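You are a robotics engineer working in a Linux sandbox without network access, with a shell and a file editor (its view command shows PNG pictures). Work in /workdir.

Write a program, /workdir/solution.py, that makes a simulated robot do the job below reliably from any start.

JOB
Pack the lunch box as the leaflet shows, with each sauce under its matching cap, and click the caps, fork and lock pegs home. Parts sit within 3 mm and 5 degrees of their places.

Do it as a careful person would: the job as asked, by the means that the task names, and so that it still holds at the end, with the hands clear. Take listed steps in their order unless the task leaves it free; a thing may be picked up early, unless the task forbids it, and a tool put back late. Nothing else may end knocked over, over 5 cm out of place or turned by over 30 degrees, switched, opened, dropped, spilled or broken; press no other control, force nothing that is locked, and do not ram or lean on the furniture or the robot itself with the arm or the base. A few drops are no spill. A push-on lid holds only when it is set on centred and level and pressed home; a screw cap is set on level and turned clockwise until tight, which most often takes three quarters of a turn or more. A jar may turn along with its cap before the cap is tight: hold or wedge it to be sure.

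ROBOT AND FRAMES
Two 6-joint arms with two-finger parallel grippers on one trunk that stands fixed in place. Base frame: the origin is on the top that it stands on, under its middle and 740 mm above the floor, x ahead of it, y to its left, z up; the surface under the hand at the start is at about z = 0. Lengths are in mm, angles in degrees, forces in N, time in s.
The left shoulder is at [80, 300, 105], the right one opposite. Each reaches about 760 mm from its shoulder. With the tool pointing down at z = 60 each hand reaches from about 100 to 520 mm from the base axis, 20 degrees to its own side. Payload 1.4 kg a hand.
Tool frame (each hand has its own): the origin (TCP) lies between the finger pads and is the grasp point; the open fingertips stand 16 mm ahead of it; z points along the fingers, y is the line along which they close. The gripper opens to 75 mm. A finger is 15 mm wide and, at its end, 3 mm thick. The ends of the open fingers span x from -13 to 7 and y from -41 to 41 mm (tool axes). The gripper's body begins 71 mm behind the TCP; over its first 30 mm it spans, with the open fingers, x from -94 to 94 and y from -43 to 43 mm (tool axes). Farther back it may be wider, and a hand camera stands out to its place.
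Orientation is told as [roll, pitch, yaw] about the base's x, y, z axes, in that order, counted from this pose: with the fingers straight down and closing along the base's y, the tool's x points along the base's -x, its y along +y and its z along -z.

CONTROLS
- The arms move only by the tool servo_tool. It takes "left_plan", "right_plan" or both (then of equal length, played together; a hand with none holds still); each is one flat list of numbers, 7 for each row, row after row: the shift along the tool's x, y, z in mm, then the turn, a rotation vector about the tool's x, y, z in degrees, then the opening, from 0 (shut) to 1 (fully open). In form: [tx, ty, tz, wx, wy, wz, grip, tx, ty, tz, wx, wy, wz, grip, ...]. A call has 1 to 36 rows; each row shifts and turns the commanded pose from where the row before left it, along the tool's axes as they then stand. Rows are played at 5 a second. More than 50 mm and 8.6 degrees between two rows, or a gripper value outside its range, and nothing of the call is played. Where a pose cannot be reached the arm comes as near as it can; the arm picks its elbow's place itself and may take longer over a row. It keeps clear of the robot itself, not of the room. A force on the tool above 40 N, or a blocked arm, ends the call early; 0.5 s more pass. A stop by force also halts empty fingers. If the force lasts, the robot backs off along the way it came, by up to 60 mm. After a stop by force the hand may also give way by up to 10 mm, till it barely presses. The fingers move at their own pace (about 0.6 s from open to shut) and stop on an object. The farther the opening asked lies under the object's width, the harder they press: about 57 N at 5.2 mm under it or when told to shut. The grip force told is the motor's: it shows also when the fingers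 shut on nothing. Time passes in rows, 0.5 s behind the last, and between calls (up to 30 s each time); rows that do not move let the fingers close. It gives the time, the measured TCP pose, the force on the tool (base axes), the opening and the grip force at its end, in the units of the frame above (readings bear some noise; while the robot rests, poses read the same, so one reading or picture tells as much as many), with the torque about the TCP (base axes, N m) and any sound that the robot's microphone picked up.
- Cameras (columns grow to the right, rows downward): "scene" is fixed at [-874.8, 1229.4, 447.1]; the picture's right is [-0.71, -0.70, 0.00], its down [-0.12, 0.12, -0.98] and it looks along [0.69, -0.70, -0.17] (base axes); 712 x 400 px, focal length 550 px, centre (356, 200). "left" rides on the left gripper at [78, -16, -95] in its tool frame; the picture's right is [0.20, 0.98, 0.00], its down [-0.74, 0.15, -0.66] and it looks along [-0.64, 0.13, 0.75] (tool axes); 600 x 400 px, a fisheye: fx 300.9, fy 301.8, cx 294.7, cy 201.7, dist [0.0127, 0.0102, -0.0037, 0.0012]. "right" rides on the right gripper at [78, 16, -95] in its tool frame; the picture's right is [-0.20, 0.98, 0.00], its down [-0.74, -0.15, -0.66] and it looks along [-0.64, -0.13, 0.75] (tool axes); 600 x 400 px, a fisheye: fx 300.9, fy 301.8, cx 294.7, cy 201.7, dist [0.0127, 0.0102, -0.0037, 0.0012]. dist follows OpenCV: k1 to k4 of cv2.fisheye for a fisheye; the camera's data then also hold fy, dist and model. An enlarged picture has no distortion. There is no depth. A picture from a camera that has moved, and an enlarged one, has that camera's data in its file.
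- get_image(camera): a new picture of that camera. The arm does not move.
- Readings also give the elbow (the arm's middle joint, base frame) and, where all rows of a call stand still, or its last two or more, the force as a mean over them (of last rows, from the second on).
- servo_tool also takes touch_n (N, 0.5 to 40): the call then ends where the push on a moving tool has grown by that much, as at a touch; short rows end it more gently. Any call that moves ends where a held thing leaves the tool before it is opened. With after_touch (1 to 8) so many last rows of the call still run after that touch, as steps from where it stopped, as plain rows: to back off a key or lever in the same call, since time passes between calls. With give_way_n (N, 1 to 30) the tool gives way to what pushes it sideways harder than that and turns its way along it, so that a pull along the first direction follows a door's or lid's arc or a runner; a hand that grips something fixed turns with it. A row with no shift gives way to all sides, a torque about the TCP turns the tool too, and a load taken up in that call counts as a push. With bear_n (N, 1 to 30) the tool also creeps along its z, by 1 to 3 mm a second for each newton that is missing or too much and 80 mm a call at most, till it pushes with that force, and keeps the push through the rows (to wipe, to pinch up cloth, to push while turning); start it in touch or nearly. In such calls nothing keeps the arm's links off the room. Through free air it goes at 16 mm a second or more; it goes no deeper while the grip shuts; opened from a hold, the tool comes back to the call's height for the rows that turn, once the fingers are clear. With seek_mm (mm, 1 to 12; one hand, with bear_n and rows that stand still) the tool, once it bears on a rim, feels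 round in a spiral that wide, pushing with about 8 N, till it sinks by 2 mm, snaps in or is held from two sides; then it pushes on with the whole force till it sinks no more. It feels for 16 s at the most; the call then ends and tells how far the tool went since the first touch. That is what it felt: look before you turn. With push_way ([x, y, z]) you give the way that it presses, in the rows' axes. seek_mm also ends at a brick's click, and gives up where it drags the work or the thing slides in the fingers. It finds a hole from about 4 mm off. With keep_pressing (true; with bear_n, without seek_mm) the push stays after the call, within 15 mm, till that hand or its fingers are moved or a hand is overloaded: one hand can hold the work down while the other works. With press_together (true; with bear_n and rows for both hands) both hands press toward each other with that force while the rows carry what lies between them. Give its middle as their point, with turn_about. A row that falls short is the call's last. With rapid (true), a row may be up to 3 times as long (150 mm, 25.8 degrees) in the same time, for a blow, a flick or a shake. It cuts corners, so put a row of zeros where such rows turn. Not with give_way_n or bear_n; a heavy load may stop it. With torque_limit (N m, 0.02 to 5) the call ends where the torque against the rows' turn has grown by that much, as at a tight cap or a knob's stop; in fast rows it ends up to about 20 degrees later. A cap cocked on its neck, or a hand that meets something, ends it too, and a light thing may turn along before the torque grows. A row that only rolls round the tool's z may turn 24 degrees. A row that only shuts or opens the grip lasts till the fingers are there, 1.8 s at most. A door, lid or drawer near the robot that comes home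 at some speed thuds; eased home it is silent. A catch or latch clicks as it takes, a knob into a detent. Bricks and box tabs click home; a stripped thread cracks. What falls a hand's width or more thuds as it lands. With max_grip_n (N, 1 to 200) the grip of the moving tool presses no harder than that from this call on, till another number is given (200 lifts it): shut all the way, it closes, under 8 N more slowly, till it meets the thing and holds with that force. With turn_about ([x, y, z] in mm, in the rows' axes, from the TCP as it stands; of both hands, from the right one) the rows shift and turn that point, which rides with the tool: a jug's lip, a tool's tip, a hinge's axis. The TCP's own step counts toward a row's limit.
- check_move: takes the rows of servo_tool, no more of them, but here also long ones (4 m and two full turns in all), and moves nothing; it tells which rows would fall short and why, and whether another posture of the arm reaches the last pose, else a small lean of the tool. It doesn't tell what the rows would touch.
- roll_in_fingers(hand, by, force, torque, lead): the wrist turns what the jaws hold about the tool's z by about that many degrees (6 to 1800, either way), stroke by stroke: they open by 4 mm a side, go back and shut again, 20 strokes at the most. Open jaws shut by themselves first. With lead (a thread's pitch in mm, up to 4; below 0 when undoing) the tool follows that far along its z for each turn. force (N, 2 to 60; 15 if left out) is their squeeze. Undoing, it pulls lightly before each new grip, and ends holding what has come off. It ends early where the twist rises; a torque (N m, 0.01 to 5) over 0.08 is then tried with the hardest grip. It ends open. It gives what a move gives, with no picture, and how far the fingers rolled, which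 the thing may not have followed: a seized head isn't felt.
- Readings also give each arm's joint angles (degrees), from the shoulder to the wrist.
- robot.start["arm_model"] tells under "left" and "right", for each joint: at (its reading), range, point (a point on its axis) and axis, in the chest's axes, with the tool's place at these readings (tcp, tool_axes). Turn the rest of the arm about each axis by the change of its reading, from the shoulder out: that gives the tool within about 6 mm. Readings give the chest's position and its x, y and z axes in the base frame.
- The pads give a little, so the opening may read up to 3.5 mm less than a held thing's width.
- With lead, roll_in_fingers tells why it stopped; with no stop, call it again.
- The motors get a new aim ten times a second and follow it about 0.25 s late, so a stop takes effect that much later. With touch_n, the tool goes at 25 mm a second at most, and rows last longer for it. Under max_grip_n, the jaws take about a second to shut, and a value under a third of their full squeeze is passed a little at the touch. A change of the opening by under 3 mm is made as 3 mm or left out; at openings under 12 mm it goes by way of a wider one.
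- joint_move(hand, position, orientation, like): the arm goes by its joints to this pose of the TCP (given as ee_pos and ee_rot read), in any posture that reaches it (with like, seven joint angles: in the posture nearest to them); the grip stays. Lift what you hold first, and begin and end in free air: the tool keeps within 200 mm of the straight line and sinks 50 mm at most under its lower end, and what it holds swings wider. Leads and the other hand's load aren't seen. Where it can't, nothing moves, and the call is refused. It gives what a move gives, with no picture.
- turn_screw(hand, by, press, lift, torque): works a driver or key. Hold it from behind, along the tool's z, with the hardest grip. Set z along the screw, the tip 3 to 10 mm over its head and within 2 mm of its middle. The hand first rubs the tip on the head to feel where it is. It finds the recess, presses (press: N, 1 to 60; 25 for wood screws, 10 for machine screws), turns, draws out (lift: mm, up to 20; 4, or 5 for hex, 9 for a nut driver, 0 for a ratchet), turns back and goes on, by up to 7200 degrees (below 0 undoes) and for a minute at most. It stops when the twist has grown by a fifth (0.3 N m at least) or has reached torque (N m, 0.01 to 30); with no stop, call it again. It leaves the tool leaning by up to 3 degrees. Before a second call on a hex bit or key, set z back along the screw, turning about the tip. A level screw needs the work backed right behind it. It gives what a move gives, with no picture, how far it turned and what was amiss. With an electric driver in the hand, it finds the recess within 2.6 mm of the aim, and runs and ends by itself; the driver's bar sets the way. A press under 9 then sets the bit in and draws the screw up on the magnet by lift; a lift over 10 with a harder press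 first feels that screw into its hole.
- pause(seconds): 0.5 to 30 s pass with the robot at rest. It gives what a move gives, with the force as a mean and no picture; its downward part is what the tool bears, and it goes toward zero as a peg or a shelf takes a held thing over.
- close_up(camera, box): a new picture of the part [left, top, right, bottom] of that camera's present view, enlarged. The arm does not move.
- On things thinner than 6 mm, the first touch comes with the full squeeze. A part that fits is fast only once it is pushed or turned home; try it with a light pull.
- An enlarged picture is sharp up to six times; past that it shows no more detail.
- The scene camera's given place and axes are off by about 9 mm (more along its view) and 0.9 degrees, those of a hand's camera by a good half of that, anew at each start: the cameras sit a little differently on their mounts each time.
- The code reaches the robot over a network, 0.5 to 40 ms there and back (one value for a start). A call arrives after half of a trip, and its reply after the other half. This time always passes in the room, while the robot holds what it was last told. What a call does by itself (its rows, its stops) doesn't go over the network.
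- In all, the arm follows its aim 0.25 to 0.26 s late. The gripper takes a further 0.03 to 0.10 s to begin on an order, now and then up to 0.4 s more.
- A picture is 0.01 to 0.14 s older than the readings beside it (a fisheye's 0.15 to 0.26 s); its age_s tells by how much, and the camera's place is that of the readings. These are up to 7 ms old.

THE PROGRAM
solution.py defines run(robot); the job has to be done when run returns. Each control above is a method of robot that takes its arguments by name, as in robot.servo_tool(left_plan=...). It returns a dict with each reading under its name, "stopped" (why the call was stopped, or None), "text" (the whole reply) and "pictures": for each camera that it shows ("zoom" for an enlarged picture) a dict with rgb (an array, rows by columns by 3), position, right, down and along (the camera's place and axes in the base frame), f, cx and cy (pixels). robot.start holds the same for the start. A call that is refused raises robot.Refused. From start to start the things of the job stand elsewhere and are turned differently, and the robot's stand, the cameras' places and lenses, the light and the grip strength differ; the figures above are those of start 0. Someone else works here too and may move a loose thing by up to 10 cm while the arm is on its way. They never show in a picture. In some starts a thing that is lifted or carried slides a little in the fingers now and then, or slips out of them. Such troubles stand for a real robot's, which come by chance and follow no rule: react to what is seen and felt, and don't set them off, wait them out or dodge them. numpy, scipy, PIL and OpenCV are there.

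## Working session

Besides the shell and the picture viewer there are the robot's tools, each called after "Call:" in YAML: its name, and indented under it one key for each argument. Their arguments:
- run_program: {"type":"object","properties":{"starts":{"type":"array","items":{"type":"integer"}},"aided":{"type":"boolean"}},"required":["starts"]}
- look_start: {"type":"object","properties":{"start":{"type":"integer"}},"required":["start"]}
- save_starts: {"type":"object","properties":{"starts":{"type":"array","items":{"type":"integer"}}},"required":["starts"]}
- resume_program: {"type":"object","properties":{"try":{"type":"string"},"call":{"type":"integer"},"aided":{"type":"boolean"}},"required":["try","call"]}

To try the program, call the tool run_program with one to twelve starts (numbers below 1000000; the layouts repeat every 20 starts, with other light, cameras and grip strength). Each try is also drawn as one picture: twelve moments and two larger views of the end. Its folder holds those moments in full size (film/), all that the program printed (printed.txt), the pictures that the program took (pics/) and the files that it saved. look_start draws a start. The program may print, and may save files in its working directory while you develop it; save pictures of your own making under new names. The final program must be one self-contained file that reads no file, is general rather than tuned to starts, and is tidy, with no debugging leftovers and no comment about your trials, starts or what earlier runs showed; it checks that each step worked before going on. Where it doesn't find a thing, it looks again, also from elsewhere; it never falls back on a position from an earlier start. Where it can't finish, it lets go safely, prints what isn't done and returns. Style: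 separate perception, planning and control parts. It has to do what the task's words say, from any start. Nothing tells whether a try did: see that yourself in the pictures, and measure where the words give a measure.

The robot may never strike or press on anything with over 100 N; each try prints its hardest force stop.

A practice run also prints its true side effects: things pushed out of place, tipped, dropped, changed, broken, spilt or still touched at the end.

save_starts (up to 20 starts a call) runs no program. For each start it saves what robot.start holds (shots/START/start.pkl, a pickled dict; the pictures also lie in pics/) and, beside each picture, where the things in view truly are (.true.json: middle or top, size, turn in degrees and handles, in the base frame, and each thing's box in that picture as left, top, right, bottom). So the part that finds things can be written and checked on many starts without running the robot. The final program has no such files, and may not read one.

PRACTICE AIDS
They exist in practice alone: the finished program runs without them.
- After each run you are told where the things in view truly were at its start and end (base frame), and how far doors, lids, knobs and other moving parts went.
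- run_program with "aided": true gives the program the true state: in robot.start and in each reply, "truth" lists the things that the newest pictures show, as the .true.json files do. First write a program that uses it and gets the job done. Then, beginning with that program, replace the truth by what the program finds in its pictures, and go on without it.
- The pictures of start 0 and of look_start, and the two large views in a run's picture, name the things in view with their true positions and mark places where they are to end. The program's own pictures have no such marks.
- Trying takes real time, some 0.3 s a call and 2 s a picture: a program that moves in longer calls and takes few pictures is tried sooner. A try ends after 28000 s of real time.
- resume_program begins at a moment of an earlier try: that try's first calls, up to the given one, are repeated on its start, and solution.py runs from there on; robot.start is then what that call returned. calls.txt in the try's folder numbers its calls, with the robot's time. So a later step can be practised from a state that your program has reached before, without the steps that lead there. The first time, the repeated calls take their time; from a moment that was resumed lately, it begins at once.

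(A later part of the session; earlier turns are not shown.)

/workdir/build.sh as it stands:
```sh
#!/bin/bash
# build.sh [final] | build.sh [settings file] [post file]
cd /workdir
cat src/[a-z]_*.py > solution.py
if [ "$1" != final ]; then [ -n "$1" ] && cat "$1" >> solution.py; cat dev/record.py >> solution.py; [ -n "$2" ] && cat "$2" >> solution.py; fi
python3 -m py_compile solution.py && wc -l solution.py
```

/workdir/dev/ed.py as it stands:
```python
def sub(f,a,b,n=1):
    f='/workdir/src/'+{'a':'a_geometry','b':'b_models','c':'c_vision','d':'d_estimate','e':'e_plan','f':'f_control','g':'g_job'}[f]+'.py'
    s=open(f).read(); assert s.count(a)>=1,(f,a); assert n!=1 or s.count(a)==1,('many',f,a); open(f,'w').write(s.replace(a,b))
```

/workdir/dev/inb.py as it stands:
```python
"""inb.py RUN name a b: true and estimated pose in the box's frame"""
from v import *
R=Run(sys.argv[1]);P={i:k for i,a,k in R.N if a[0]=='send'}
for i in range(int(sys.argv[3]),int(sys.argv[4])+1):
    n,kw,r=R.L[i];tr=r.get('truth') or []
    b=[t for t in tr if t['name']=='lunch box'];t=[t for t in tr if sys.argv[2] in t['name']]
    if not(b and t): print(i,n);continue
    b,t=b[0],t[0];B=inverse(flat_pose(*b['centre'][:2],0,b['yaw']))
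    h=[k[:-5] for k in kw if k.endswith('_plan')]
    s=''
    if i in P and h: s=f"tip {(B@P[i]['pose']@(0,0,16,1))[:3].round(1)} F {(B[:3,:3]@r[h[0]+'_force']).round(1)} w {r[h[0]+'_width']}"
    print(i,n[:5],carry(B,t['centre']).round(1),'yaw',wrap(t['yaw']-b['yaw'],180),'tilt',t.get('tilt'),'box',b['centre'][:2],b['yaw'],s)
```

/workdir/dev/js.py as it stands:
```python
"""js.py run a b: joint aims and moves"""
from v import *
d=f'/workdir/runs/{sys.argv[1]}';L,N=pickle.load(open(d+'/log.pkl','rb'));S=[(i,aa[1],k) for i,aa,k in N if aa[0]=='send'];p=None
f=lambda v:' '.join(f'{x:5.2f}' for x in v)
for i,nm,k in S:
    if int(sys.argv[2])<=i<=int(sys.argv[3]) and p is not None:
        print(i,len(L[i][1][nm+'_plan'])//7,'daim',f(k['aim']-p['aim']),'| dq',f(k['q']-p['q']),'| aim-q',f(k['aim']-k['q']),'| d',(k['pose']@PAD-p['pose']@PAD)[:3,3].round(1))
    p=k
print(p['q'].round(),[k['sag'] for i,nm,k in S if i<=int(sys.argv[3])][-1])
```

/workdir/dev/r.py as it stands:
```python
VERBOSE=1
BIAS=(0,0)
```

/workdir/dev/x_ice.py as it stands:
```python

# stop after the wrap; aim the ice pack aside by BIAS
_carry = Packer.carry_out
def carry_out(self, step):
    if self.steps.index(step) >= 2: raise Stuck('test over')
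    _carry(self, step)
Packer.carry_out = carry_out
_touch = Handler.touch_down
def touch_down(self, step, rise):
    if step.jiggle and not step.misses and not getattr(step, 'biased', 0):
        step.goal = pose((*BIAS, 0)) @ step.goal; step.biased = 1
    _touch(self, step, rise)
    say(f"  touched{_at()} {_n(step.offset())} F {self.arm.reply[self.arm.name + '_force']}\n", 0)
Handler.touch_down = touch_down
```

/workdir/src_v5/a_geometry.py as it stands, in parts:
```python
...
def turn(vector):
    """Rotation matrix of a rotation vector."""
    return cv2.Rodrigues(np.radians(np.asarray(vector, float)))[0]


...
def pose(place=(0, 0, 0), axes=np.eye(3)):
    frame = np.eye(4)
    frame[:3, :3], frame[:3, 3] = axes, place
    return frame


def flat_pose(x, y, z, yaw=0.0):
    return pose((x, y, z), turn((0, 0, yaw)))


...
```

Call:
run_program:
  starts: [26,10,16,9,14,22]
  aided: true

```text
start 26: the program ran to its end; ended at 263 s after 130 calls; force stops 0; side effects: none; picture: runs/046_start26/film.png
truly, at the start (base frame, mm): lunch box middle [307.0, 95.0, 33.0], turned 177.0 degrees; ice pack middle [417.0, 437.0, 12.0], turned -90.0 degrees; rolled lettuce wrap middle [347.0, 437.0, 20.0], turned -90.0 degrees; long divider middle [287.0, 425.0, 31.0], turned -90.0 degrees; short divider middle [287.0, 290.0, 30.0], turned -90.0 degrees; ketchup pot middle [232.0, 420.0, 26.0], turned -90.0 degrees; mustard pot middle [232.0, 350.0, 26.0], turned -90.0 degrees; mayo pot middle [232.0, 490.0, 27.0], turned -90.0 degrees; mini shaker middle [230.0, 280.0, 29.0], turned -90.0 degrees; lunch box lid middle [364.0, -171.0, 20.0], turned -91.0 degrees; red pot cap middle [300.0, -315.0, 10.0], turned -91.0 degrees; yellow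 pot cap middle [436.0, -318.0, 10.0], turned -91.0 degrees; white pot cap middle [368.0, -316.0, 10.0], turned -91.0 degrees; lunch fork middle [240.0, -159.0, 17.0], turned -91.0 degrees; lock peg middle [417.0, 290.0, 19.0], turned -90.0 degrees; lock peg middle [352.0, 290.0, 19.0], turned -90.0 degrees
truly, at the end (base frame, mm): lunch box middle [214.0, 79.0, 33.0], turned 135.0 degrees; ice pack middle [184.0, 50.0, 12.0], turned -45.0 degrees; rolled lettuce wrap middle [183.0, 50.0, 36.0], turned 135.0 degrees; long divider middle [287.0, 425.0, 31.0], turned -90.0 degrees; short divider middle [287.0, 290.0, 30.0], turned -90.0 degrees; ketchup pot middle [232.0, 420.0, 26.0], turned -90.0 degrees; mustard pot middle [232.0, 350.0, 26.0], turned -90.0 degrees; mayo pot middle [232.0, 490.0, 27.0], turned -90.0 degrees; mini shaker middle [230.0, 280.0, 29.0], turned -90.0 degrees; lunch box lid middle [364.0, -171.0, 20.0], turned -91.0 degrees; red pot cap middle [300.0, -315.0, 10.0], turned -91.0 degrees; yellow pot cap middle [436.0, -318.0, 10.0], turned -91.0 degrees; white pot cap middle [368.0, -316.0, 10.0], turned -91.0 degrees; lunch fork middle [240.0, -159.0, 17.0], turned -91.0 degrees; lock peg middle [417.0, 290.0, 19.0], turned -90.0 degrees; lock peg middle [352.0, 290.0, 19.0], turned -90.0 degrees
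missing [] box [304.1 96.3] 176@40
[0@40] drag left -> [211.1 80.6] 135
ice pack@67 left 0.95/342 yaw -90 lean -0 roll 0 w 29.6 F 21.2
  down@86 [-1.5 0.6 3.3 0.2 0.6 -0.1] F [0.4, 0.3, 6.6] 
  touched@89 [-0.6 0.2 0.4 0.3 0.6 0.1] F [-0.5, -1.4, 0.1]
  set@94 ice pack True 0.74/170 [0.4 -0.1 1.7] 
[1@94] wrap@104 left 0.79/342 yaw 90 lean -0 roll 0 w 31.0 F 3.2
  down@124 [0.6 0.1 1.0 -0.0 -0.0 -0.0] F [-0.1, 0.1, 2.9] 
  touched@124 [0.6 0.1 1.0 -0.0 -0.0 -0.0] F [-0.1, 0.1, 2.9]
  set@129 wrap True 0.86/372 [0.4 0.6 0.3] 
Stopped: test over. Not done: long divider, short divider, ketchup pot, mustard pot, mayo pot, red cap, yellow cap, white cap, shaker, lid, fork, lock peg, lock peg.

start 10: the program ran to its end; ended at 282 s after 142 calls; force stops 0; side effects: none; picture: runs/046_start10/film.png
truly, at the start (base frame, mm): lunch box middle [366.0, 31.0, 33.0], turned -1.0 degrees; ice pack middle [414.0, 382.0, 12.0], turned -88.0 degrees; rolled lettuce wrap middle [344.0, 379.0, 20.0], turned -88.0 degrees; long divider middle [285.0, 365.0, 30.0], turned -88.0 degrees; short divider middle [289.0, 231.0, 30.0], turned -88.0 degrees; ketchup pot middle [230.0, 359.0, 26.0], turned -88.0 degrees; mustard pot middle [232.0, 289.0, 26.0], turned -88.0 degrees; mayo pot middle [228.0, 429.0, 27.0], turned -88.0 degrees; mini shaker middle [232.0, 219.0, 29.0], turned -88.0 degrees; lunch box lid middle [368.0, -227.0, 20.0], turned -88.0 degrees; red pot cap middle [313.0, -374.0, 10.0], turned -88.0 degrees; yellow pot cap middle [449.0, -369.0, 10.0], turned -88.0 degrees; white pot cap middle [381.0, -372.0, 10.0], turned -88.0 degrees; lunch fork middle [244.0, -223.0, 17.0], turned -88.0 degrees; lock peg middle [419.0, 235.0,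 19.0], turned -88.0 degrees; lock peg middle [354.0, 233.0, 19.0], turned -88.0 degrees
truly, at the end (base frame, mm): lunch box middle [216.0, -5.0, 33.0], turned 44.0 degrees; ice pack middle [187.0, 24.0, 12.0], turned -136.0 degrees; rolled lettuce wrap middle [188.0, 25.0, 36.0], turned 44.0 degrees; long divider middle [285.0, 365.0, 31.0], turned -88.0 degrees; short divider middle [289.0, 231.0, 30.0], turned -88.0 degrees; ketchup pot middle [230.0, 359.0, 26.0], turned -88.0 degrees; mustard pot middle [232.0, 289.0, 26.0], turned -88.0 degrees; mayo pot middle [228.0, 428.0, 27.0], turned -88.0 degrees; mini shaker middle [232.0, 219.0, 29.0], turned -88.0 degrees; lunch box lid middle [368.0, -227.0, 20.0], turned -88.0 degrees; red pot cap middle [313.0, -374.0, 10.0], turned -88.0 degrees; yellow pot cap middle [449.0, -369.0, 10.0], turned -88.0 degrees; white pot cap middle [381.0, -372.0, 10.0], turned -88.0 degrees; lunch fork middle [244.0, -223.0, 17.0], turned -88.0 degrees; lock peg middle [419.0, 235.0, 19.0], turned -88.0 degrees; lock peg middle [354.0, 233.0, 19.0], turned -88.0 degrees
missing [] box [364.1 34.9] -1@38
[0@38] drag right -> [212.9 -0.2] 45
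ice pack@66 left 0.98/308 yaw 92 lean -0 roll 0 w 29.5 F 25.5
  down@91 [0.6 0.6 -0.1 0.0 -0.0 0.1] F [0.2, 0.2, 3.0] 
  touched@94 [-0.9 -1.9 0.3 0.4 0.2 -0.1] F [-0.5, 0.9, -0.1]
  set@99 ice pack True 0.83/180 [0.7 -1.2 3.0] 
[1@99] wrap@108 left 0.76/289 yaw 92 lean 12 roll 0 w 31.2 F 3.1
  down@130 [-0.2 -2.0 0.7 -0.5 -0.0 -0.1] F [0.0, -1.3, 2.0] 
  down@135 [0.3 -0.6 0.7 -0.3 0.0 0.2] F [0.1, -0.7, 2.2] 
  touched@135 [0.3 -0.6 0.7 -0.3 0.0 0.2] F [0.1, -0.7, 2.2]
  set@140 wrap True 0.89/332 [1.2 -0.6 0.6] 
Stopped: test over. Not done: long divider, short divider, ketchup pot, mustard pot, mayo pot, red cap, yellow cap, white cap, shaker, lid, fork, lock peg, lock peg.

start 16: the program ran to its end; ended at 260 s after 134 calls; force stops 0; side effects: none; picture: runs/046_start16/film.png
truly, at the start (base frame, mm): lunch box middle [271.0, 33.0, 33.0], turned 165.0 degrees; ice pack middle [410.0, 384.0, 12.0], turned -88.0 degrees; rolled lettuce wrap middle [341.0, 380.0, 20.0], turned -88.0 degrees; long divider middle [281.0, 366.0, 30.0], turned -88.0 degrees; short divider middle [287.0, 231.0, 30.0], turned -88.0 degrees; ketchup pot middle [226.0, 359.0, 26.0], turned -88.0 degrees; mustard pot middle [229.0, 289.0, 26.0], turned -88.0 degrees; mayo pot middle [223.0, 428.0, 27.0], turned -88.0 degrees; mini shaker middle [230.0, 219.0, 29.0], turned -88.0 degrees; lunch box lid middle [339.0, -239.0, 20.0], turned -100.0 degrees; red pot cap middle [253.0, -371.0, 10.0], turned -100.0 degrees; yellow pot cap middle [387.0, -395.0, 10.0], turned -100.0 degrees; white pot cap middle [320.0, -383.0, 10.0], turned -100.0 degrees; lunch fork middle [218.0, -208.0, 17.0], turned -100.0 degrees; lock peg middle [417.0, 237.0, 19.0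], turned -88.0 degrees; lock peg middle [352.0, 234.0, 19.0], turned -88.0 degrees
truly, at the end (base frame, mm): lunch box middle [207.0, -2.0, 33.0], turned 165.0 degrees; ice pack middle [197.0, -42.0, 12.0], turned -15.0 degrees; rolled lettuce wrap middle [197.0, -42.0, 36.0], turned 165.0 degrees; long divider middle [281.0, 366.0, 31.0], turned -88.0 degrees; short divider middle [287.0, 231.0, 30.0], turned -88.0 degrees; ketchup pot middle [226.0, 358.0, 26.0], turned -88.0 degrees; mustard pot middle [229.0, 289.0, 26.0], turned -88.0 degrees; mayo pot middle [223.0, 428.0, 27.0], turned -88.0 degrees; mini shaker middle [230.0, 219.0, 29.0], turned -88.0 degrees; lunch box lid middle [339.0, -239.0, 20.0], turned -100.0 degrees; red pot cap middle [253.0, -371.0, 10.0], turned -100.0 degrees; yellow pot cap middle [387.0, -395.0, 10.0], turned -100.0 degrees; white pot cap middle [320.0, -383.0, 10.0], turned -100.0 degrees; lunch fork middle [218.0, -208.0, 17.0], turned -100.0 degrees; lock peg middle [417.0, 237.0, 19.0], turned -88.0 degrees; lock peg middle [352.0, 234.0, 19.0], turned -88.0 degrees
missing [] box [276.3 34.8] 165@40
[0@40] drag left -> [212.3 0.0] 165
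ice pack@66 left 0.96/308 yaw -88 lean 0 roll -0 w 29.4 F 25.9
  down@85 [0.1 0.7 0.7 0.0 -0.1 -0.0] F [0.3, -0.2, 2.1] 
  touched@88 [-1.6 0.1 0.8 0.7 0.1 0.1] F [0.0, -2.3, 1.2]
  set@93 ice pack True 0.71/152 [0.7 0.6 0.7] 
[1@93] wrap@105 left 0.78/337 yaw 92 lean -0 roll -0 w 31.0 F 3.6
  down@127 [-0.2 -0.2 1.1 0.0 0.0 -0.0] F [0.2, 0.1, 2.9] 
  touched@127 [-0.2 -0.2 1.1 0.0 0.0 -0.0] F [0.2, 0.1, 2.9]
  set@132 wrap True 0.82/361 [0.7 0.9 0.5] 
Stopped: test over. Not done: long divider, short divider, ketchup pot, mustard pot, mayo pot, red cap, yellow cap, white cap, shaker, lid, fork, lock peg, lock peg.

start 9: the program ran to its end; ended at 470 s after 302 calls; force stops 0; side effects: none; picture: runs/046_start9/film.png
truly, at the start (base frame, mm): lunch box middle [360.0, 37.0, 33.0], turned -6.0 degrees; ice pack middle [427.0, 375.0, 12.0], turned -89.0 degrees; rolled lettuce wrap middle [358.0, 373.0, 20.0], turned -89.0 degrees; long divider middle [298.0, 360.0, 30.0], turned -89.0 degrees; short divider middle [301.0, 225.0, 30.0], turned -89.0 degrees; ketchup pot middle [243.0, 354.0, 26.0], turned -89.0 degrees; mustard pot middle [245.0, 284.0, 26.0], turned -89.0 degrees; mayo pot middle [241.0, 423.0, 26.0], turned -89.0 degrees; mini shaker middle [244.0, 213.0, 29.0], turned -89.0 degrees; lunch box lid middle [326.0, -223.0, 20.0], turned -73.0 degrees; red pot cap middle [310.0, -380.0, 10.0], turned -73.0 degrees; yellow pot cap middle [440.0, -340.0, 10.0], turned -73.0 degrees; white pot cap middle [375.0, -360.0, 10.0], turned -73.0 degrees; lunch fork middle [205.0, -251.0, 17.0], turned -73.0 degrees; lock peg middle [431.0, 228.0, 19.0], turned -89.0 degrees; lock peg middle [366.0, 227.0, 19.0], turned -89.0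 degrees
truly, at the end (base frame, mm): lunch box middle [207.0, -8.0, 33.0], turned 60.0 degrees; ice pack middle [170.0, 12.0, 12.0], turned 60.0 degrees; rolled lettuce wrap middle [170.0, 12.0, 36.0], turned 60.0 degrees; long divider middle [298.0, 360.0, 30.0], turned -89.0 degrees; short divider middle [301.0, 225.0, 30.0], turned -89.0 degrees; ketchup pot middle [243.0, 353.0, 26.0], turned -89.0 degrees; mustard pot middle [245.0, 284.0, 26.0], turned -89.0 degrees; mayo pot middle [241.0, 423.0, 26.0], turned -89.0 degrees; mini shaker middle [244.0, 213.0, 29.0], turned -89.0 degrees; lunch box lid middle [326.0, -223.0, 20.0], turned -73.0 degrees; red pot cap middle [310.0, -380.0, 10.0], turned -73.0 degrees; yellow pot cap middle [440.0, -340.0, 10.0], turned -73.0 degrees; white pot cap middle [375.0, -360.0, 10.0], turned -73.0 degrees; lunch fork middle [205.0, -251.0, 17.0], turned -73.0 degrees; lock peg middle [431.0, 228.0, 19.0], turned -89.0 degrees; lock peg middle [366.0, 227.0, 19.0], turned -89.0 degrees
missing [] box [365.2 41.1] -6@38
[0@38] drag right -> [209.1 -1.2] 60
ice pack@72 left 0.93/284 yaw 91 lean 6 roll -0 w 29.6 F 25.6
  down@99 [0.3 -1.3 6.3 -0.3 -0.0 0.2] F [0.3, -0.7, 7.1] 
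  touched@102 [-1.7 -3.0 5.9 -0.5 0.3 0.1] F [-1.0, 0.5, 5.3]
@103 Trying again: the ice pack does not go in
[0@106]   down@136 [-0.4 -1.5 6.4 -0.5 0.3 0.2] F [0.1, -0.2, 6.7] 
  touched@139 [-3.3 -5.6 5.6 -0.8 0.5 0.2] F [-0.8, -2.1, 6.2]
@140 Trying again: the ice pack does not go in
[0@143]   down@161 [0.2 -0.3 6.3 -0.1 0.0 0.1] F [-0.2, -0.8, 7.3] 
  touched@164 [-2.1 0.0 3.4 0.3 0.7 0.1] F [-1.0, 0.8, 3.0]
@165 Trying again: the ice pack does not go in
[0@168]   down@184 [-0.2 0.5 3.6 -0.2 0.1 -0.1] F [-0.8, 0.2, 2.3] 
  touched@187 [-0.9 -1.2 3.0 0.4 0.0 0.2] F [-1.3, -0.6, 3.3]
@188 Trying again: the ice pack does not go in
[0@191]   down@223 [-1.1 -1.2 6.3 -0.3 0.2 0.1] F [-0.4, -1.2, 5.9] 
  touched@226 [-4.5 -5.3 5.5 -0.9 0.6 0.1] F [-0.7, 0.0, 5.2]
@227 Trying again: the ice pack does not go in
[0@230]   down@249 [0.6 0.9 2.0 -0.0 -0.2 0.0] F [0.0, -0.5, 3.3] 
  touched@252 [-1.7 -1.3 0.1 0.0 -0.4 0.1] F [-0.3, 0.6, 1.1]
  set@257 ice pack True 0.89/186 [1.6 -1.2 0.7] 
[1@257] wrap@269 left 0.80/292 yaw 92 lean 12 roll -0 w 31.7 F 3.4
  down@294 [-0.9 -0.3 1.7 -0.1 0.2 -0.1] F [-0.4, 0.5, 1.2] 
  touched@294 [-0.9 -0.3 1.7 -0.1 0.2 -0.1] F [-0.4, 0.5, 1.2]
  set@301 wrap True 0.82/376 [1.0 -0.2 0.3] 
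Stopped: test over. Not done: long divider, short divider, ketchup pot, mustard pot, mayo pot, red cap, yellow cap, white cap, shaker, lid, fork, lock peg, lock peg.

start 14: the program ran to its end; ended at 280 s after 159 calls; force stops 0; side effects: none; picture: runs/046_start14/film.png
truly, at the start (base frame, mm): lunch box middle [281.0, 25.0, 33.0], turned 157.0 degrees; ice pack middle [417.0, 387.0, 12.0], turned -90.0 degrees; rolled lettuce wrap middle [347.0, 387.0, 20.0], turned -90.0 degrees; long divider middle [287.0, 375.0, 31.0], turned -90.0 degrees; short divider middle [287.0, 240.0, 30.0], turned -90.0 degrees; ketchup pot middle [232.0, 370.0, 26.0], turned -90.0 degrees; mustard pot middle [232.0, 300.0, 26.0], turned -90.0 degrees; mayo pot middle [232.0, 440.0, 27.0], turned -90.0 degrees; mini shaker middle [230.0, 230.0, 29.0], turned -90.0 degrees; lunch box lid middle [342.0, -238.0, 20.0], turned -92.0 degrees; red pot cap middle [276.0, -381.0, 10.0], turned -92.0 degrees; yellow pot cap middle [412.0, -386.0, 10.0], turned -92.0 degrees; white pot cap middle [344.0, -383.0, 10.0], turned -92.0 degrees; lunch fork middle [218.0, -225.0, 17.0], turned -92.0 degrees; lock peg middle [417.0, 240.0, 19.0], turned -90.0 degrees; lock peg middle [352.0, 240.0, 19.0], turned -90.0 degrees
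truly, at the end (base frame, mm): lunch box middle [222.0, -3.0, 33.0], turned 164.0 degrees; ice pack middle [212.0, -42.0, 12.0], turned 164.0 degrees; rolled lettuce wrap middle [210.0, -43.0, 36.0], turned 164.0 degrees; long divider middle [287.0, 375.0, 31.0], turned -90.0 degrees; short divider middle [287.0, 240.0, 30.0], turned -90.0 degrees; ketchup pot middle [232.0, 370.0, 26.0], turned -90.0 degrees; mustard pot middle [232.0, 300.0, 26.0], turned -90.0 degrees; mayo pot middle [232.0, 440.0, 27.0], turned -90.0 degrees; mini shaker middle [230.0, 230.0, 29.0], turned -90.0 degrees; lunch box lid middle [342.0, -238.0, 20.0], turned -92.0 degrees; red pot cap middle [276.0, -381.0, 10.0], turned -92.0 degrees; yellow pot cap middle [412.0, -386.0, 10.0], turned -92.0 degrees; white pot cap middle [344.0, -383.0, 10.0], turned -92.0 degrees; lunch fork middle [218.0, -225.0, 17.0], turned -92.0 degrees; lock peg middle [417.0, 240.0, 19.0], turned -90.0 degrees; lock peg middle [352.0, 240.0, 19.0], turned -90.0 degrees
missing [] box [269.8 28.0] 158@40
[0@40] drag left -> [209.9 -0.3] 165
ice pack@69 left 0.81/269 yaw 90 lean -0 roll 0 w 29.5 F 21.1
  down@95 [-2.0 1.5 3.1 0.6 0.4 0.0] F [0.0, 0.9, 2.8] 
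  touched@98 [-1.9 0.0 1.8 0.9 0.2 0.2] F [-0.2, -1.9, 0.6]
  set@103 ice pack True 0.78/164 [0.8 0.0 0.3] 
[1@103] wrap@116 left 0.79/347 yaw 90 lean -6 roll -0 w 30.6 F 4.1
  down@139 [-1.2 1.1 0.6 0.4 0.1 0.3] F [0.7, -0.8, 2.4] 
  down@144 [-1.0 1.5 0.3 0.2 0.4 0.1] F [-0.3, -0.6, 2.1] 
  down@149 [-1.6 1.2 0.3 0.2 0.3 0.2] F [-0.6, -1.2, 3.0] 
  down@152 [-0.9 0.8 0.2 0.2 0.2 0.2] F [0.9, -1.1, 2.1] 
  touched@152 [-0.9 0.8 0.2 0.2 0.2 0.2] F [0.9, -1.1, 2.1]
  set@157 wrap True 0.82/371 [0.3 0.5 0.2] 
Stopped: test over. Not done: long divider, short divider, ketchup pot, mustard pot, mayo pot, red cap, yellow cap, white cap, shaker, lid, fork, lock peg, lock peg.

start 22: the program ran to its end; ended at 396 s after 230 calls; force stops 0; side effects: none; picture: runs/046_start22/film.png
truly, at the start (base frame, mm): lunch box middle [336.0, 5.0, 33.0], turned -4.0 degrees; ice pack middle [414.0, 372.0, 12.0], turned -89.0 degrees; rolled lettuce wrap middle [344.0, 371.0, 20.0], turned -89.0 degrees; long divider middle [284.0, 358.0, 30.0], turned -89.0 degrees; short divider middle [286.0, 224.0, 30.0], turned -89.0 degrees; ketchup pot middle [229.0, 353.0, 26.0], turned -89.0 degrees; mustard pot middle [230.0, 283.0, 26.0], turned -89.0 degrees; mayo pot middle [228.0, 423.0, 26.0], turned -89.0 degrees; mini shaker middle [229.0, 213.0, 29.0], turned -89.0 degrees; lunch box lid middle [326.0, -248.0, 20.0], turned -76.0 degrees; red pot cap middle [300.0, -403.0, 10.0], turned -76.0 degrees; yellow pot cap middle [433.0, -371.0, 10.0], turned -76.0 degrees; white pot cap middle [367.0, -387.0, 10.0], turned -76.0 degrees; lunch fork middle [203.0, -268.0, 17.0], turned -76.0 degrees; lock peg middle [416.0, 225.0, 19.0], turned -89.0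 degrees; lock peg middle [351.0, 224.0, 19.0], turned -89.0 degrees
truly, at the end (base frame, mm): lunch box middle [206.0, -24.0, 33.0], turned 43.0 degrees; ice pack middle [177.0, 6.0, 12.0], turned -137.0 degrees; rolled lettuce wrap middle [176.0, 6.0, 36.0], turned -137.0 degrees; long divider middle [284.0, 358.0, 30.0], turned -89.0 degrees; short divider middle [286.0, 224.0, 30.0], turned -89.0 degrees; ketchup pot middle [229.0, 353.0, 26.0], turned -89.0 degrees; mustard pot middle [230.0, 283.0, 26.0], turned -89.0 degrees; mayo pot middle [228.0, 422.0, 26.0], turned -89.0 degrees; mini shaker middle [229.0, 213.0, 29.0], turned -89.0 degrees; lunch box lid middle [326.0, -248.0, 20.0], turned -76.0 degrees; red pot cap middle [300.0, -403.0, 10.0], turned -76.0 degrees; yellow pot cap middle [433.0, -371.0, 10.0], turned -76.0 degrees; white pot cap middle [367.0, -387.0, 10.0], turned -76.0 degrees; lunch fork middle [203.0, -268.0, 17.0], turned -76.0 degrees; lock peg middle [416.0, 225.0, 19.0], turned -89.0 degrees; lock peg middle [351.0, 224.0, 19.0], turned -89.0 degrees
missing [] box [340.6 6.1] -4@40
[0@40] drag right -> [211.7 -22.9] 45
ice pack@71 left 0.94/295 yaw -89 lean 0 roll 1 w 29.5 F 21.6
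  down@90 [-0.2 -1.0 6.9 0.0 0.2 0.1] F [0.2, -0.6, 2.5] 
  touched@93 [-1.3 -2.2 6.2 -0.1 0.5 -0.1] F [-0.3, 1.8, 4.4]
@94 Trying again: the ice pack does not go in
[0@97]   down@129 [-1.1 -2.8 6.0 -0.8 0.2 -0.1] F [0.6, 0.3, 6.5] 
  touched@132 [-4.2 -4.1 5.2 -1.0 1.0 -0.3] F [-1.5, 0.6, 3.9]
@133 Trying again: the ice pack does not go in
[0@136]   down@160 [-1.3 -1.3 5.5 -0.7 0.4 0.0] F [-0.5, 1.5, 5.4] 
  touched@163 [-4.1 -6.9 5.4 -1.1 1.0 -0.4] F [-0.6, 0.4, 2.7]
@164 Trying again: the ice pack does not go in
[0@167]   down@190 [0.3 -0.1 2.6 -0.4 0.1 -0.1] F [0.0, 0.6, 4.2] 
  touched@193 [-1.8 -0.0 -0.0 0.4 0.1 -0.0] F [-0.8, 0.5, 0.8]
  set@198 ice pack True 0.83/180 [1.1 -1.5 0.6] 
[1@198] wrap@209 left 0.84/339 yaw 91 lean -6 roll 0 w 30.2 F 4.0
  down@223 [-0.5 -0.8 1.2 -0.1 -0.1 0.0] F [0.6, -0.5, 2.7] 
  touched@223 [-0.5 -0.8 1.2 -0.1 -0.1 0.0] F [0.6, -0.5, 2.7]
  set@228 wrap True 0.88/401 [0.4 0.3 0.4] 
Stopped: test over. Not done: long divider, short divider, ketchup pot, mustard pot, mayo pot, red cap, yellow cap, white cap, shaker, lid, fork, lock peg, lock peg.
```

```bash
cd /workdir; cat > /tmp/e.py <<'E'
import sys;sys.path.insert(0,'/workdir/dev')
from ed import sub
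sub('e','''BOX, flat_pose(0, 41.5, 4), 6.5, proud=2.5, tilts=(0, 4, 7),
                  jiggle=((5, -1), (-5, -1), (0, -4))),''','''BOX, flat_pose(0, 42, 4), 6.5, proud=2.5, tilts=(0, 4, 7),
                  jiggle=((0, 4), (5, 0), (-5, 0), (1, -5))),''')
sub('e','''    tilted = {tilt: pose((0, 0, half * np.sin(np.radians(tilt))), turn((tilt, 0, 0))) for tilt in step.tilts}
''','''    away = half * np.array([0, 0.2, 1])  # keeps the lower edge off the floor and off the pocket's rim
    tilted = {tilt: pose(away * np.sin(np.radians(tilt)), turn((tilt, 0, 0))) for tilt in step.tilts}
''')
E
python3 /tmp/e.py; printf "VERBOSE=1\nBIAS=(0,0)\n" > dev/r.py; sed -i 's/>= 2: raise Stuck/>= globals().get("UPTO", 2): raise Stuck/' dev/x_ice.py; echo "UPTO=1" >> dev/r.py; ./build.sh dev/r.py dev/x_ice.py; python3 dev/sc.py 046; python3 dev/inb.py 046_start22 ice 84 93;  python3 dev/js.py 046_start22 82 93
```

```text
2511 solution.py
046_start10 ice(-1,-1,0|0,0) wrap(1,-1,0|0,0) !!long(307,213,1|48,0) !!short(163,154,0|-42,0) !!ketchup(239,288,0|0,0) !!mustard(192,236,0|0,0) !!mayo(285,339,1|0,0) !!shaker(92,186,0|0,0) !!lid(-45,-265,-56|-132,0) !!redC(-119,-297,-36|0,0) !!yellowC(-17,-388,-36|0,0) !!whiteC(-68,-343,-36|0,0) !!fork(-139,-134,-64|-132,0)
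046_start14 ice(-1,-2,0|0,0) wrap(1,0,0|0,0) !!long(42,-386,1|-74,0) !!short(-49,-217,0|16,0) !!ketchup(69,-325,0|0,0) !!mustard(50,-258,0|0,0) !!mayo(88,-393,1|0,0) !!shaker(-18,-190,0|0,0) !!lid(-180,193,-56|104,0) !!redC(-88,384,-36|0,0) !!yellowC(-220,352,-36|0,0) !!whiteC(-154,368,-36|0,0) !!fork(-65,257,-64|104,0)
046_start16 ice(-1,-1,0|0,0) wrap(-1,-1,0|0,0) !!long(24,-380,1|-73,0) !!short(-70,-211,0|17,0) !!ketchup(51,-317,0|0,0) !!mustard(30,-251,0|0,0) !!mayo(72,-383,1|0,0) !!shaker(-40,-183,0|0,0) !!lid(-189,195,-56|95,0) !!redC(-72,381,-36|0,0) !!yellowC(-208,369,-36|0,0) !!whiteC(-140,375,-36|0,0) !!fork(-72,238,-64|95,0)
046_start22 ice(-1,0,0|0,0) wrap(-1,0,0|0,0) !!long(318,221,0|48,0) !!short(175,161,0|-42,0) !!ketchup(250,296,0|0,0) !!mustard(203,244,0|0,0) !!mayo(296,347,0|0,0) !!shaker(103,194,0|0,0) !!lid(-65,-246,-56|-119,0) !!redC(-122,-305,-36|0,0) !!yellowC(-3,-373,-36|0,0) !!whiteC(-62,-339,-36|0,0) !!fork(-176,-134,-64|-119,0)
046_start26 ice(1,0,0|0,0) wrap(1,0,0|0,0) !!long(193,-301,1|-45,0) !!short(45,-166,0|45,0) !!ketchup(204,-218,0|0,0) !!mustard(155,-168,0|0,0) !!mayo(254,-267,1|0,0) !!shaker(56,-117,0|0,0) !!lid(-283,71,-56|134,0) !!redC(-271,254,-36|0,0) !!yellowC(-370,160,-36|0,0) !!whiteC(-320,206,-36|0,0) !!fork(-194,192,-64|134,0)
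046_start9 ice(-1,0,0|0,0) wrap(-1,0,0|0,0) !!long(364,100,0|31,0) !!short(196,70,0|-59,0) !!ketchup(307,185,0|0,0) !!mustard(248,149,0|0,0) !!mayo(366,222,0|0,0) !!shaker(135,114,0|0,0) !!lid(-127,-211,-56|-133,0) !!redC(-203,-239,-36|0,0) !!yellowC(-103,-332,-36|0,0) !!whiteC(-153,-285,-36|0,0) !!fork(-219,-78,-64|-133,0)
84 servo [-2.1 41.  32. ] yaw 0.0 tilt 7 box [208.0, -24.0] 44.0 tip [ 2.  38.7 30.3] F [ 0.2 -0.8 -0.3] w 29.5
85 servo [-1.4 40.3 27. ] yaw 0.0 tilt 6 box [208.0, -24.0] 44.0 tip [ 3.  38.7 25.7] F [-0.1 -0.1 -1.6] w 29.5
86 servo [-1.4 40.3 27. ] yaw 0.0 tilt 6 box [208.0, -24.0] 44.0 tip [ 3.  38.7 25.7] F [-1.2  0.2 -1.4] w 29.5
87 get_i [-1.4 40.3 27. ] yaw 0.0 tilt 6 box [208.0, -24.0] 44.0 
88 servo [-1.4 40.3 24. ] yaw 0.0 tilt 6 box [208.0, -24.0] 44.0 tip [ 3.2 39.  22.5] F [-0.5  0.1 -1.4] w 29.5
89 servo [-0.7 41.  23. ] yaw 0.0 tilt 7 box [208.0, -24.0] 44.0 tip [ 3.7 38.9 21.2] F [-1.2 -0.1 -1.3] w 29.5
90 servo [-1.4 40.3 22. ] yaw 0.0 tilt 7 box [208.0, -24.0] 44.0 tip [ 3.3 37.8 20.4] F [-0.3 -0.6  2.5] w 29.5
91 servo [ 0.7 39.6 22. ] yaw 0.0 tilt 6 box [208.0, -24.0] 44.0 tip [ 5.4 36.8 19.6] F [-0.3 -1.3  6.2] w 29.5
92 servo [-0.7 38.2 22. ] yaw 0.0 tilt 6 box [207.0, -24.0] 44.0 tip [ 2.9 36.  19.6] F [2.3 0.  6. ] w 29.5
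93 servo [-0.7 38.2 22. ] yaw 0.0 tilt 6 box [207.0, -24.0] 44.0 tip [ 3.  35.9 19.7] F [1.  1.5 4.4] w 29.5
82 3 daim  0.09  0.42  1.28 -1.84  0.09  0.21 | dq  0.06  0.26  1.31 -2.00  0.00  0.18 | aim-q  0.43  0.53 -0.41  0.30  0.14  0.17 | d [ 0.7 -1.4 -7.2]
83 3 daim  0.08  0.56  1.34 -1.74  0.09  0.00 | dq  0.12  0.83  1.20 -1.45  0.24  0.01 | aim-q  0.38  0.26 -0.27  0.00 -0.01  0.16 | d [-0.3  1.1 -9.6]
84 3 daim -0.00  0.33  1.42 -2.02 -0.34  0.00 | dq  0.24  0.54  1.59 -2.49 -0.13  0.25 | aim-q  0.14  0.05 -0.44  0.48 -0.23 -0.09 | d [-0.5 -1.8 -9.7]
85 3 daim -0.53  0.35  1.20 -1.57  0.00 -0.41 | dq -0.14 -0.07  1.17 -1.48  0.04 -0.36 | aim-q -0.24  0.47 -0.41  0.39 -0.27 -0.14 | d [ 0.7  0.7 -4.6]
86 2 daim  0.00  0.00  0.00  0.00  0.00  0.00 | dq  0.00  0.00  0.00  0.00  0.00  0.00 | aim-q -0.24  0.47 -0.41  0.39 -0.27 -0.14 | d [0. 0. 0.]
88 2 daim -0.11  0.50  0.30 -0.53  0.00  0.23 | dq -0.00  0.40  0.29 -0.47  0.04 -0.01 | aim-q -0.35  0.58 -0.40  0.33 -0.31  0.11 | d [-0.1  0.3 -3.2]
89 2 daim -0.08  0.14 -0.00  0.01 -0.21  0.20 | dq -0.09  0.29 -0.06  0.06 -0.01  0.30 | aim-q -0.34  0.42 -0.34  0.28 -0.51  0.01 | d [ 0.5  0.3 -1.2]
90 3 daim  0.01  0.31  0.80 -1.22 -0.07 -0.45 | dq -0.12  0.17  0.03 -0.36 -0.24 -0.23 | aim-q -0.21  0.57  0.43 -0.57 -0.34 -0.21 | d [ 0.5 -1.  -0.8]
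91 8 daim -0.89  0.36  0.75 -1.05  0.50 -0.88 | dq -0.65 -0.08  0.39 -0.58 -0.37 -0.77 | aim-q -0.46  1.00  0.79 -1.05  0.54 -0.32 | d [ 2.2  0.8 -0.8]
92 8 daim  2.15  0.45 -0.66  0.10 -0.24  2.06 | dq  0.65  0.00 -0.08 -0.07  0.06  1.01 | aim-q  1.04  1.45  0.21 -0.88  0.24  0.73 | d [-2.3 -2.4  0. ]
93 7 daim -0.95  0.36 -0.44  0.14  0.14 -1.32 | dq  0.00  0.31 -0.41  0.35  0.07 -0.44 | aim-q  0.09  1.50  0.18 -1.09  0.31 -0.15 | d [ 0.2 -0.   0.1]
[ -3. -13. 108.  82.  89.  -0.] [-0.12 -0.05 -0.78  0.52 -0.29 -0.1 ]
```

Call:
run_program:
  starts: [9,22,24]
  aided: true

```text
start 9: the program ran to its end; ended at 285 s after 139 calls; force stops 0; side effects: none; picture: runs/047_start9/film.png
truly, at the start (base frame, mm): lunch box middle [360.0, 37.0, 33.0], turned -6.0 degrees; ice pack middle [427.0, 375.0, 12.0], turned -89.0 degrees; rolled lettuce wrap middle [358.0, 373.0, 20.0], turned -89.0 degrees; long divider middle [298.0, 360.0, 30.0], turned -89.0 degrees; short divider middle [301.0, 225.0, 30.0], turned -89.0 degrees; ketchup pot middle [243.0, 354.0, 26.0], turned -89.0 degrees; mustard pot middle [245.0, 284.0, 26.0], turned -89.0 degrees; mayo pot middle [241.0, 423.0, 26.0], turned -89.0 degrees; mini shaker middle [244.0, 213.0, 29.0], turned -89.0 degrees; lunch box lid middle [326.0, -223.0, 20.0], turned -73.0 degrees; red pot cap middle [310.0, -380.0, 10.0], turned -73.0 degrees; yellow pot cap middle [440.0, -340.0, 10.0], turned -73.0 degrees; white pot cap middle [375.0, -360.0, 10.0], turned -73.0 degrees; lunch fork middle [205.0, -251.0, 17.0], turned -73.0 degrees; lock peg middle [431.0, 228.0, 19.0], turned -89.0 degrees; lock peg middle [366.0, 227.0, 19.0], turned -89.0 degrees
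truly, at the end (base frame, mm): lunch box middle [209.0, 3.0, 33.0], turned 134.0 degrees; ice pack middle [179.0, -26.0, 12.0], turned -46.0 degrees; rolled lettuce wrap middle [358.0, 373.0, 21.0], turned -89.0 degrees; long divider middle [298.0, 360.0, 31.0], turned -89.0 degrees; short divider middle [301.0, 225.0, 30.0], turned -89.0 degrees; ketchup pot middle [243.0, 353.0, 27.0], turned -89.0 degrees; mustard pot middle [245.0, 284.0, 26.0], turned -89.0 degrees; mayo pot middle [241.0, 423.0, 27.0], turned -89.0 degrees; mini shaker middle [244.0, 213.0, 29.0], turned -89.0 degrees; lunch box lid middle [326.0, -223.0, 20.0], turned -73.0 degrees; red pot cap middle [310.0, -380.0, 10.0], turned -73.0 degrees; yellow pot cap middle [440.0, -340.0, 10.0], turned -73.0 degrees; white pot cap middle [375.0, -360.0, 10.0], turned -73.0 degrees; lunch fork middle [205.0, -251.0, 17.0], turned -73.0 degrees; lock peg middle [431.0, 228.0, 19.0], turned -89.0 degrees; lock peg middle [366.0, 226.0, 19.0], turned -89.0 degrees
missing [] box [363.1 37.6] -6@38
[0@38] drag right -> [210.7 2.1] 135
ice pack@73 left 0.96/303 yaw -88 lean 0 roll -0 w 29.6 F 26.1
  down@103 [-1.1 0.8 4.3 0.2 0.4 -0.1] F [0.5, -0.7, 5.0] 
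  touched@107 [-2.0 -0.7 3.6 0.7 1.2 -0.1] F [0.1, -3.0, 2.4]
@108 Trying again: the ice pack does not go in
[0@111]   down@129 [-0.3 0.0 0.6 0.1 0.4 -0.0] F [0.4, -0.9, 2.1] 
  touched@133 [0.1 -1.6 0.5 0.5 0.4 0.1] F [-1.0, -2.3, -0.5]
  set@138 ice pack True 0.88/190 [1.0 0.9 1.0] 
Stopped: test over. Not done: wrap, long divider, short divider, ketchup pot, mustard pot, mayo pot, red cap, yellow cap, white cap, shaker, lid, fork, lock peg, lock peg.

start 22: the program ran to its end; ended at 226 s after 99 calls; force stops 0; side effects: none; picture: runs/047_start22/film.png
truly, at the start (base frame, mm): lunch box middle [336.0, 5.0, 33.0], turned -4.0 degrees; ice pack middle [414.0, 372.0, 12.0], turned -89.0 degrees; rolled lettuce wrap middle [344.0, 371.0, 20.0], turned -89.0 degrees; long divider middle [284.0, 358.0, 30.0], turned -89.0 degrees; short divider middle [286.0, 224.0, 30.0], turned -89.0 degrees; ketchup pot middle [229.0, 353.0, 26.0], turned -89.0 degrees; mustard pot middle [230.0, 283.0, 26.0], turned -89.0 degrees; mayo pot middle [228.0, 423.0, 26.0], turned -89.0 degrees; mini shaker middle [229.0, 213.0, 29.0], turned -89.0 degrees; lunch box lid middle [326.0, -248.0, 20.0], turned -76.0 degrees; red pot cap middle [300.0, -403.0, 10.0], turned -76.0 degrees; yellow pot cap middle [433.0, -371.0, 10.0], turned -76.0 degrees; white pot cap middle [367.0, -387.0, 10.0], turned -76.0 degrees; lunch fork middle [203.0, -268.0, 17.0], turned -76.0 degrees; lock peg middle [416.0, 225.0, 19.0], turned -89.0 degrees; lock peg middle [351.0, 224.0, 19.0], turned -89.0 degrees
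truly, at the end (base frame, mm): lunch box middle [217.0, -19.0, 33.0], turned 43.0 degrees; ice pack middle [189.0, 11.0, 12.0], turned -137.0 degrees; rolled lettuce wrap middle [344.0, 371.0, 21.0], turned -89.0 degrees; long divider middle [284.0, 358.0, 31.0], turned -89.0 degrees; short divider middle [286.0, 223.0, 30.0], turned -89.0 degrees; ketchup pot middle [229.0, 353.0, 27.0], turned -89.0 degrees; mustard pot middle [230.0, 283.0, 26.0], turned -89.0 degrees; mayo pot middle [228.0, 423.0, 27.0], turned -89.0 degrees; mini shaker middle [229.0, 213.0, 29.0], turned -89.0 degrees; lunch box lid middle [326.0, -248.0, 20.0], turned -76.0 degrees; red pot cap middle [300.0, -403.0, 10.0], turned -76.0 degrees; yellow pot cap middle [433.0, -371.0, 10.0], turned -76.0 degrees; white pot cap middle [367.0, -387.0, 10.0], turned -76.0 degrees; lunch fork middle [203.0, -268.0, 17.0], turned -76.0 degrees; lock peg middle [416.0, 225.0, 19.0], turned -89.0 degrees; lock peg middle [351.0, 224.0, 19.0], turned -89.0 degrees
missing [] box [336.3 8.4] -3@40
[0@40] drag right -> [214.9 -15.6] 44
ice pack@67 left 0.98/317 yaw 92 lean -0 roll -0 w 29.5 F 20.5
  down@88 [-0.0 -0.4 -0.2 -0.0 0.0 0.1] F [0.1, 0.5, 1.9] 
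  touched@92 [0.3 -2.6 0.1 0.6 -0.0 0.1] F [-0.5, 0.4, 0.3]
  set@97 ice pack True 0.83/179 [1.2 -0.2 1.2] 
Stopped: test over. Not done: wrap, long divider, short divider, ketchup pot, mustard pot, mayo pot, red cap, yellow cap, white cap, shaker, lid, fork, lock peg, lock peg.

start 24: the program ran to its end; ended at 243 s after 119 calls; force stops 0; side effects: none; picture: runs/047_start24/film.png
truly, at the start (base frame, mm): lunch box middle [254.0, 19.0, 33.0], turned 108.0 degrees; ice pack middle [427.0, 372.0, 12.0], turned -89.0 degrees; rolled lettuce wrap middle [357.0, 371.0, 20.0], turned -89.0 degrees; long divider middle [297.0, 358.0, 30.0], turned -89.0 degrees; short divider middle [298.0, 223.0, 30.0], turned -89.0 degrees; ketchup pot middle [242.0, 353.0, 26.0], turned -89.0 degrees; mustard pot middle [243.0, 283.0, 26.0], turned -89.0 degrees; mayo pot middle [241.0, 423.0, 26.0], turned -89.0 degrees; mini shaker middle [241.0, 213.0, 29.0], turned -89.0 degrees; lunch box lid middle [345.0, -245.0, 20.0], turned -78.0 degrees; red pot cap middle [316.0, -400.0, 10.0], turned -78.0 degrees; yellow pot cap middle [449.0, -371.0, 10.0], turned -78.0 degrees; white pot cap middle [383.0, -385.0, 10.0], turned -78.0 degrees; lunch fork middle [222.0, -263.0, 17.0], turned -78.0 degrees; lock peg middle [428.0, 225.0, 19.0], turned -89.0 degrees; lock peg middle [363.0, 224.0, 19.0], turned -89.0 degrees
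truly, at the end (base frame, mm): lunch box middle [212.0, -22.0, 33.0], turned 134.0 degrees; ice pack middle [183.0, -50.0, 12.0], turned -46.0 degrees; rolled lettuce wrap middle [357.0, 371.0, 21.0], turned -89.0 degrees; long divider middle [297.0, 358.0, 31.0], turned -89.0 degrees; short divider middle [298.0, 223.0, 30.0], turned -89.0 degrees; ketchup pot middle [242.0, 353.0, 27.0], turned -89.0 degrees; mustard pot middle [243.0, 283.0, 26.0], turned -89.0 degrees; mayo pot middle [241.0, 423.0, 27.0], turned -89.0 degrees; mini shaker middle [241.0, 213.0, 29.0], turned -89.0 degrees; lunch box lid middle [345.0, -245.0, 20.0], turned -78.0 degrees; red pot cap middle [316.0, -400.0, 10.0], turned -78.0 degrees; yellow pot cap middle [449.0, -371.0, 10.0], turned -78.0 degrees; white pot cap middle [383.0, -385.0, 10.0], turned -78.0 degrees; lunch fork middle [222.0, -263.0, 17.0], turned -78.0 degrees; lock peg middle [428.0, 225.0, 19.0], turned -89.0 degrees; lock peg middle [363.0, 224.0, 19.0], turned -89.0 degrees
missing [] box [251.0 22.2] 108@42
[0@42] drag left -> [209.6 -18.3] 134
ice pack@78 left 0.88/307 yaw -89 lean 0 roll -0 w 29.6 F 22.4
  down@108 [0.3 -0.0 -0.3 0.1 0.1 0.1] F [-0.2, 0.3, 1.5] 
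  touched@112 [-1.1 -1.0 0.9 0.5 0.7 0.1] F [-0.2, -2.7, 1.0]
  set@117 ice pack True 0.80/173 [1.3 -1.0 1.4] 
Stopped: test over. Not done: wrap, long divider, short divider, ketchup pot, mustard pot, mayo pot, red cap, yellow cap, white cap, shaker, lid, fork, lock peg, lock peg.
```

```bash
cd /workdir && cp -r src src_v6 && wc -l src/* && cat build.sh && awk 'length>120{print FILENAME": "FNR}' src/*.py; echo VERBOSE=0 > dev/r.py; ./build.sh dev/r.py; wc -l solution.py
```

```text
   213 src/a_geometry.py
   275 src/b_models.py
   384 src/c_vision.py
   349 src/d_estimate.py
   494 src/e_plan.py
   173 src/f_control.py
   488 src/g_job.py
  2376 total
#!/bin/bash
# build.sh [final] | build.sh [settings file] [post file]
cd /workdir
cat src/[a-z]_*.py > solution.py
if [ "$1" != final ]; then [ -n "$1" ] && cat "$1" >> solution.py; cat dev/record.py >> solution.py; [ -n "$2" ] && cat "$2" >> solution.py; fi
python3 -m py_compile solution.py && wc -l solution.py
2495 solution.py
2495 solution.py
```

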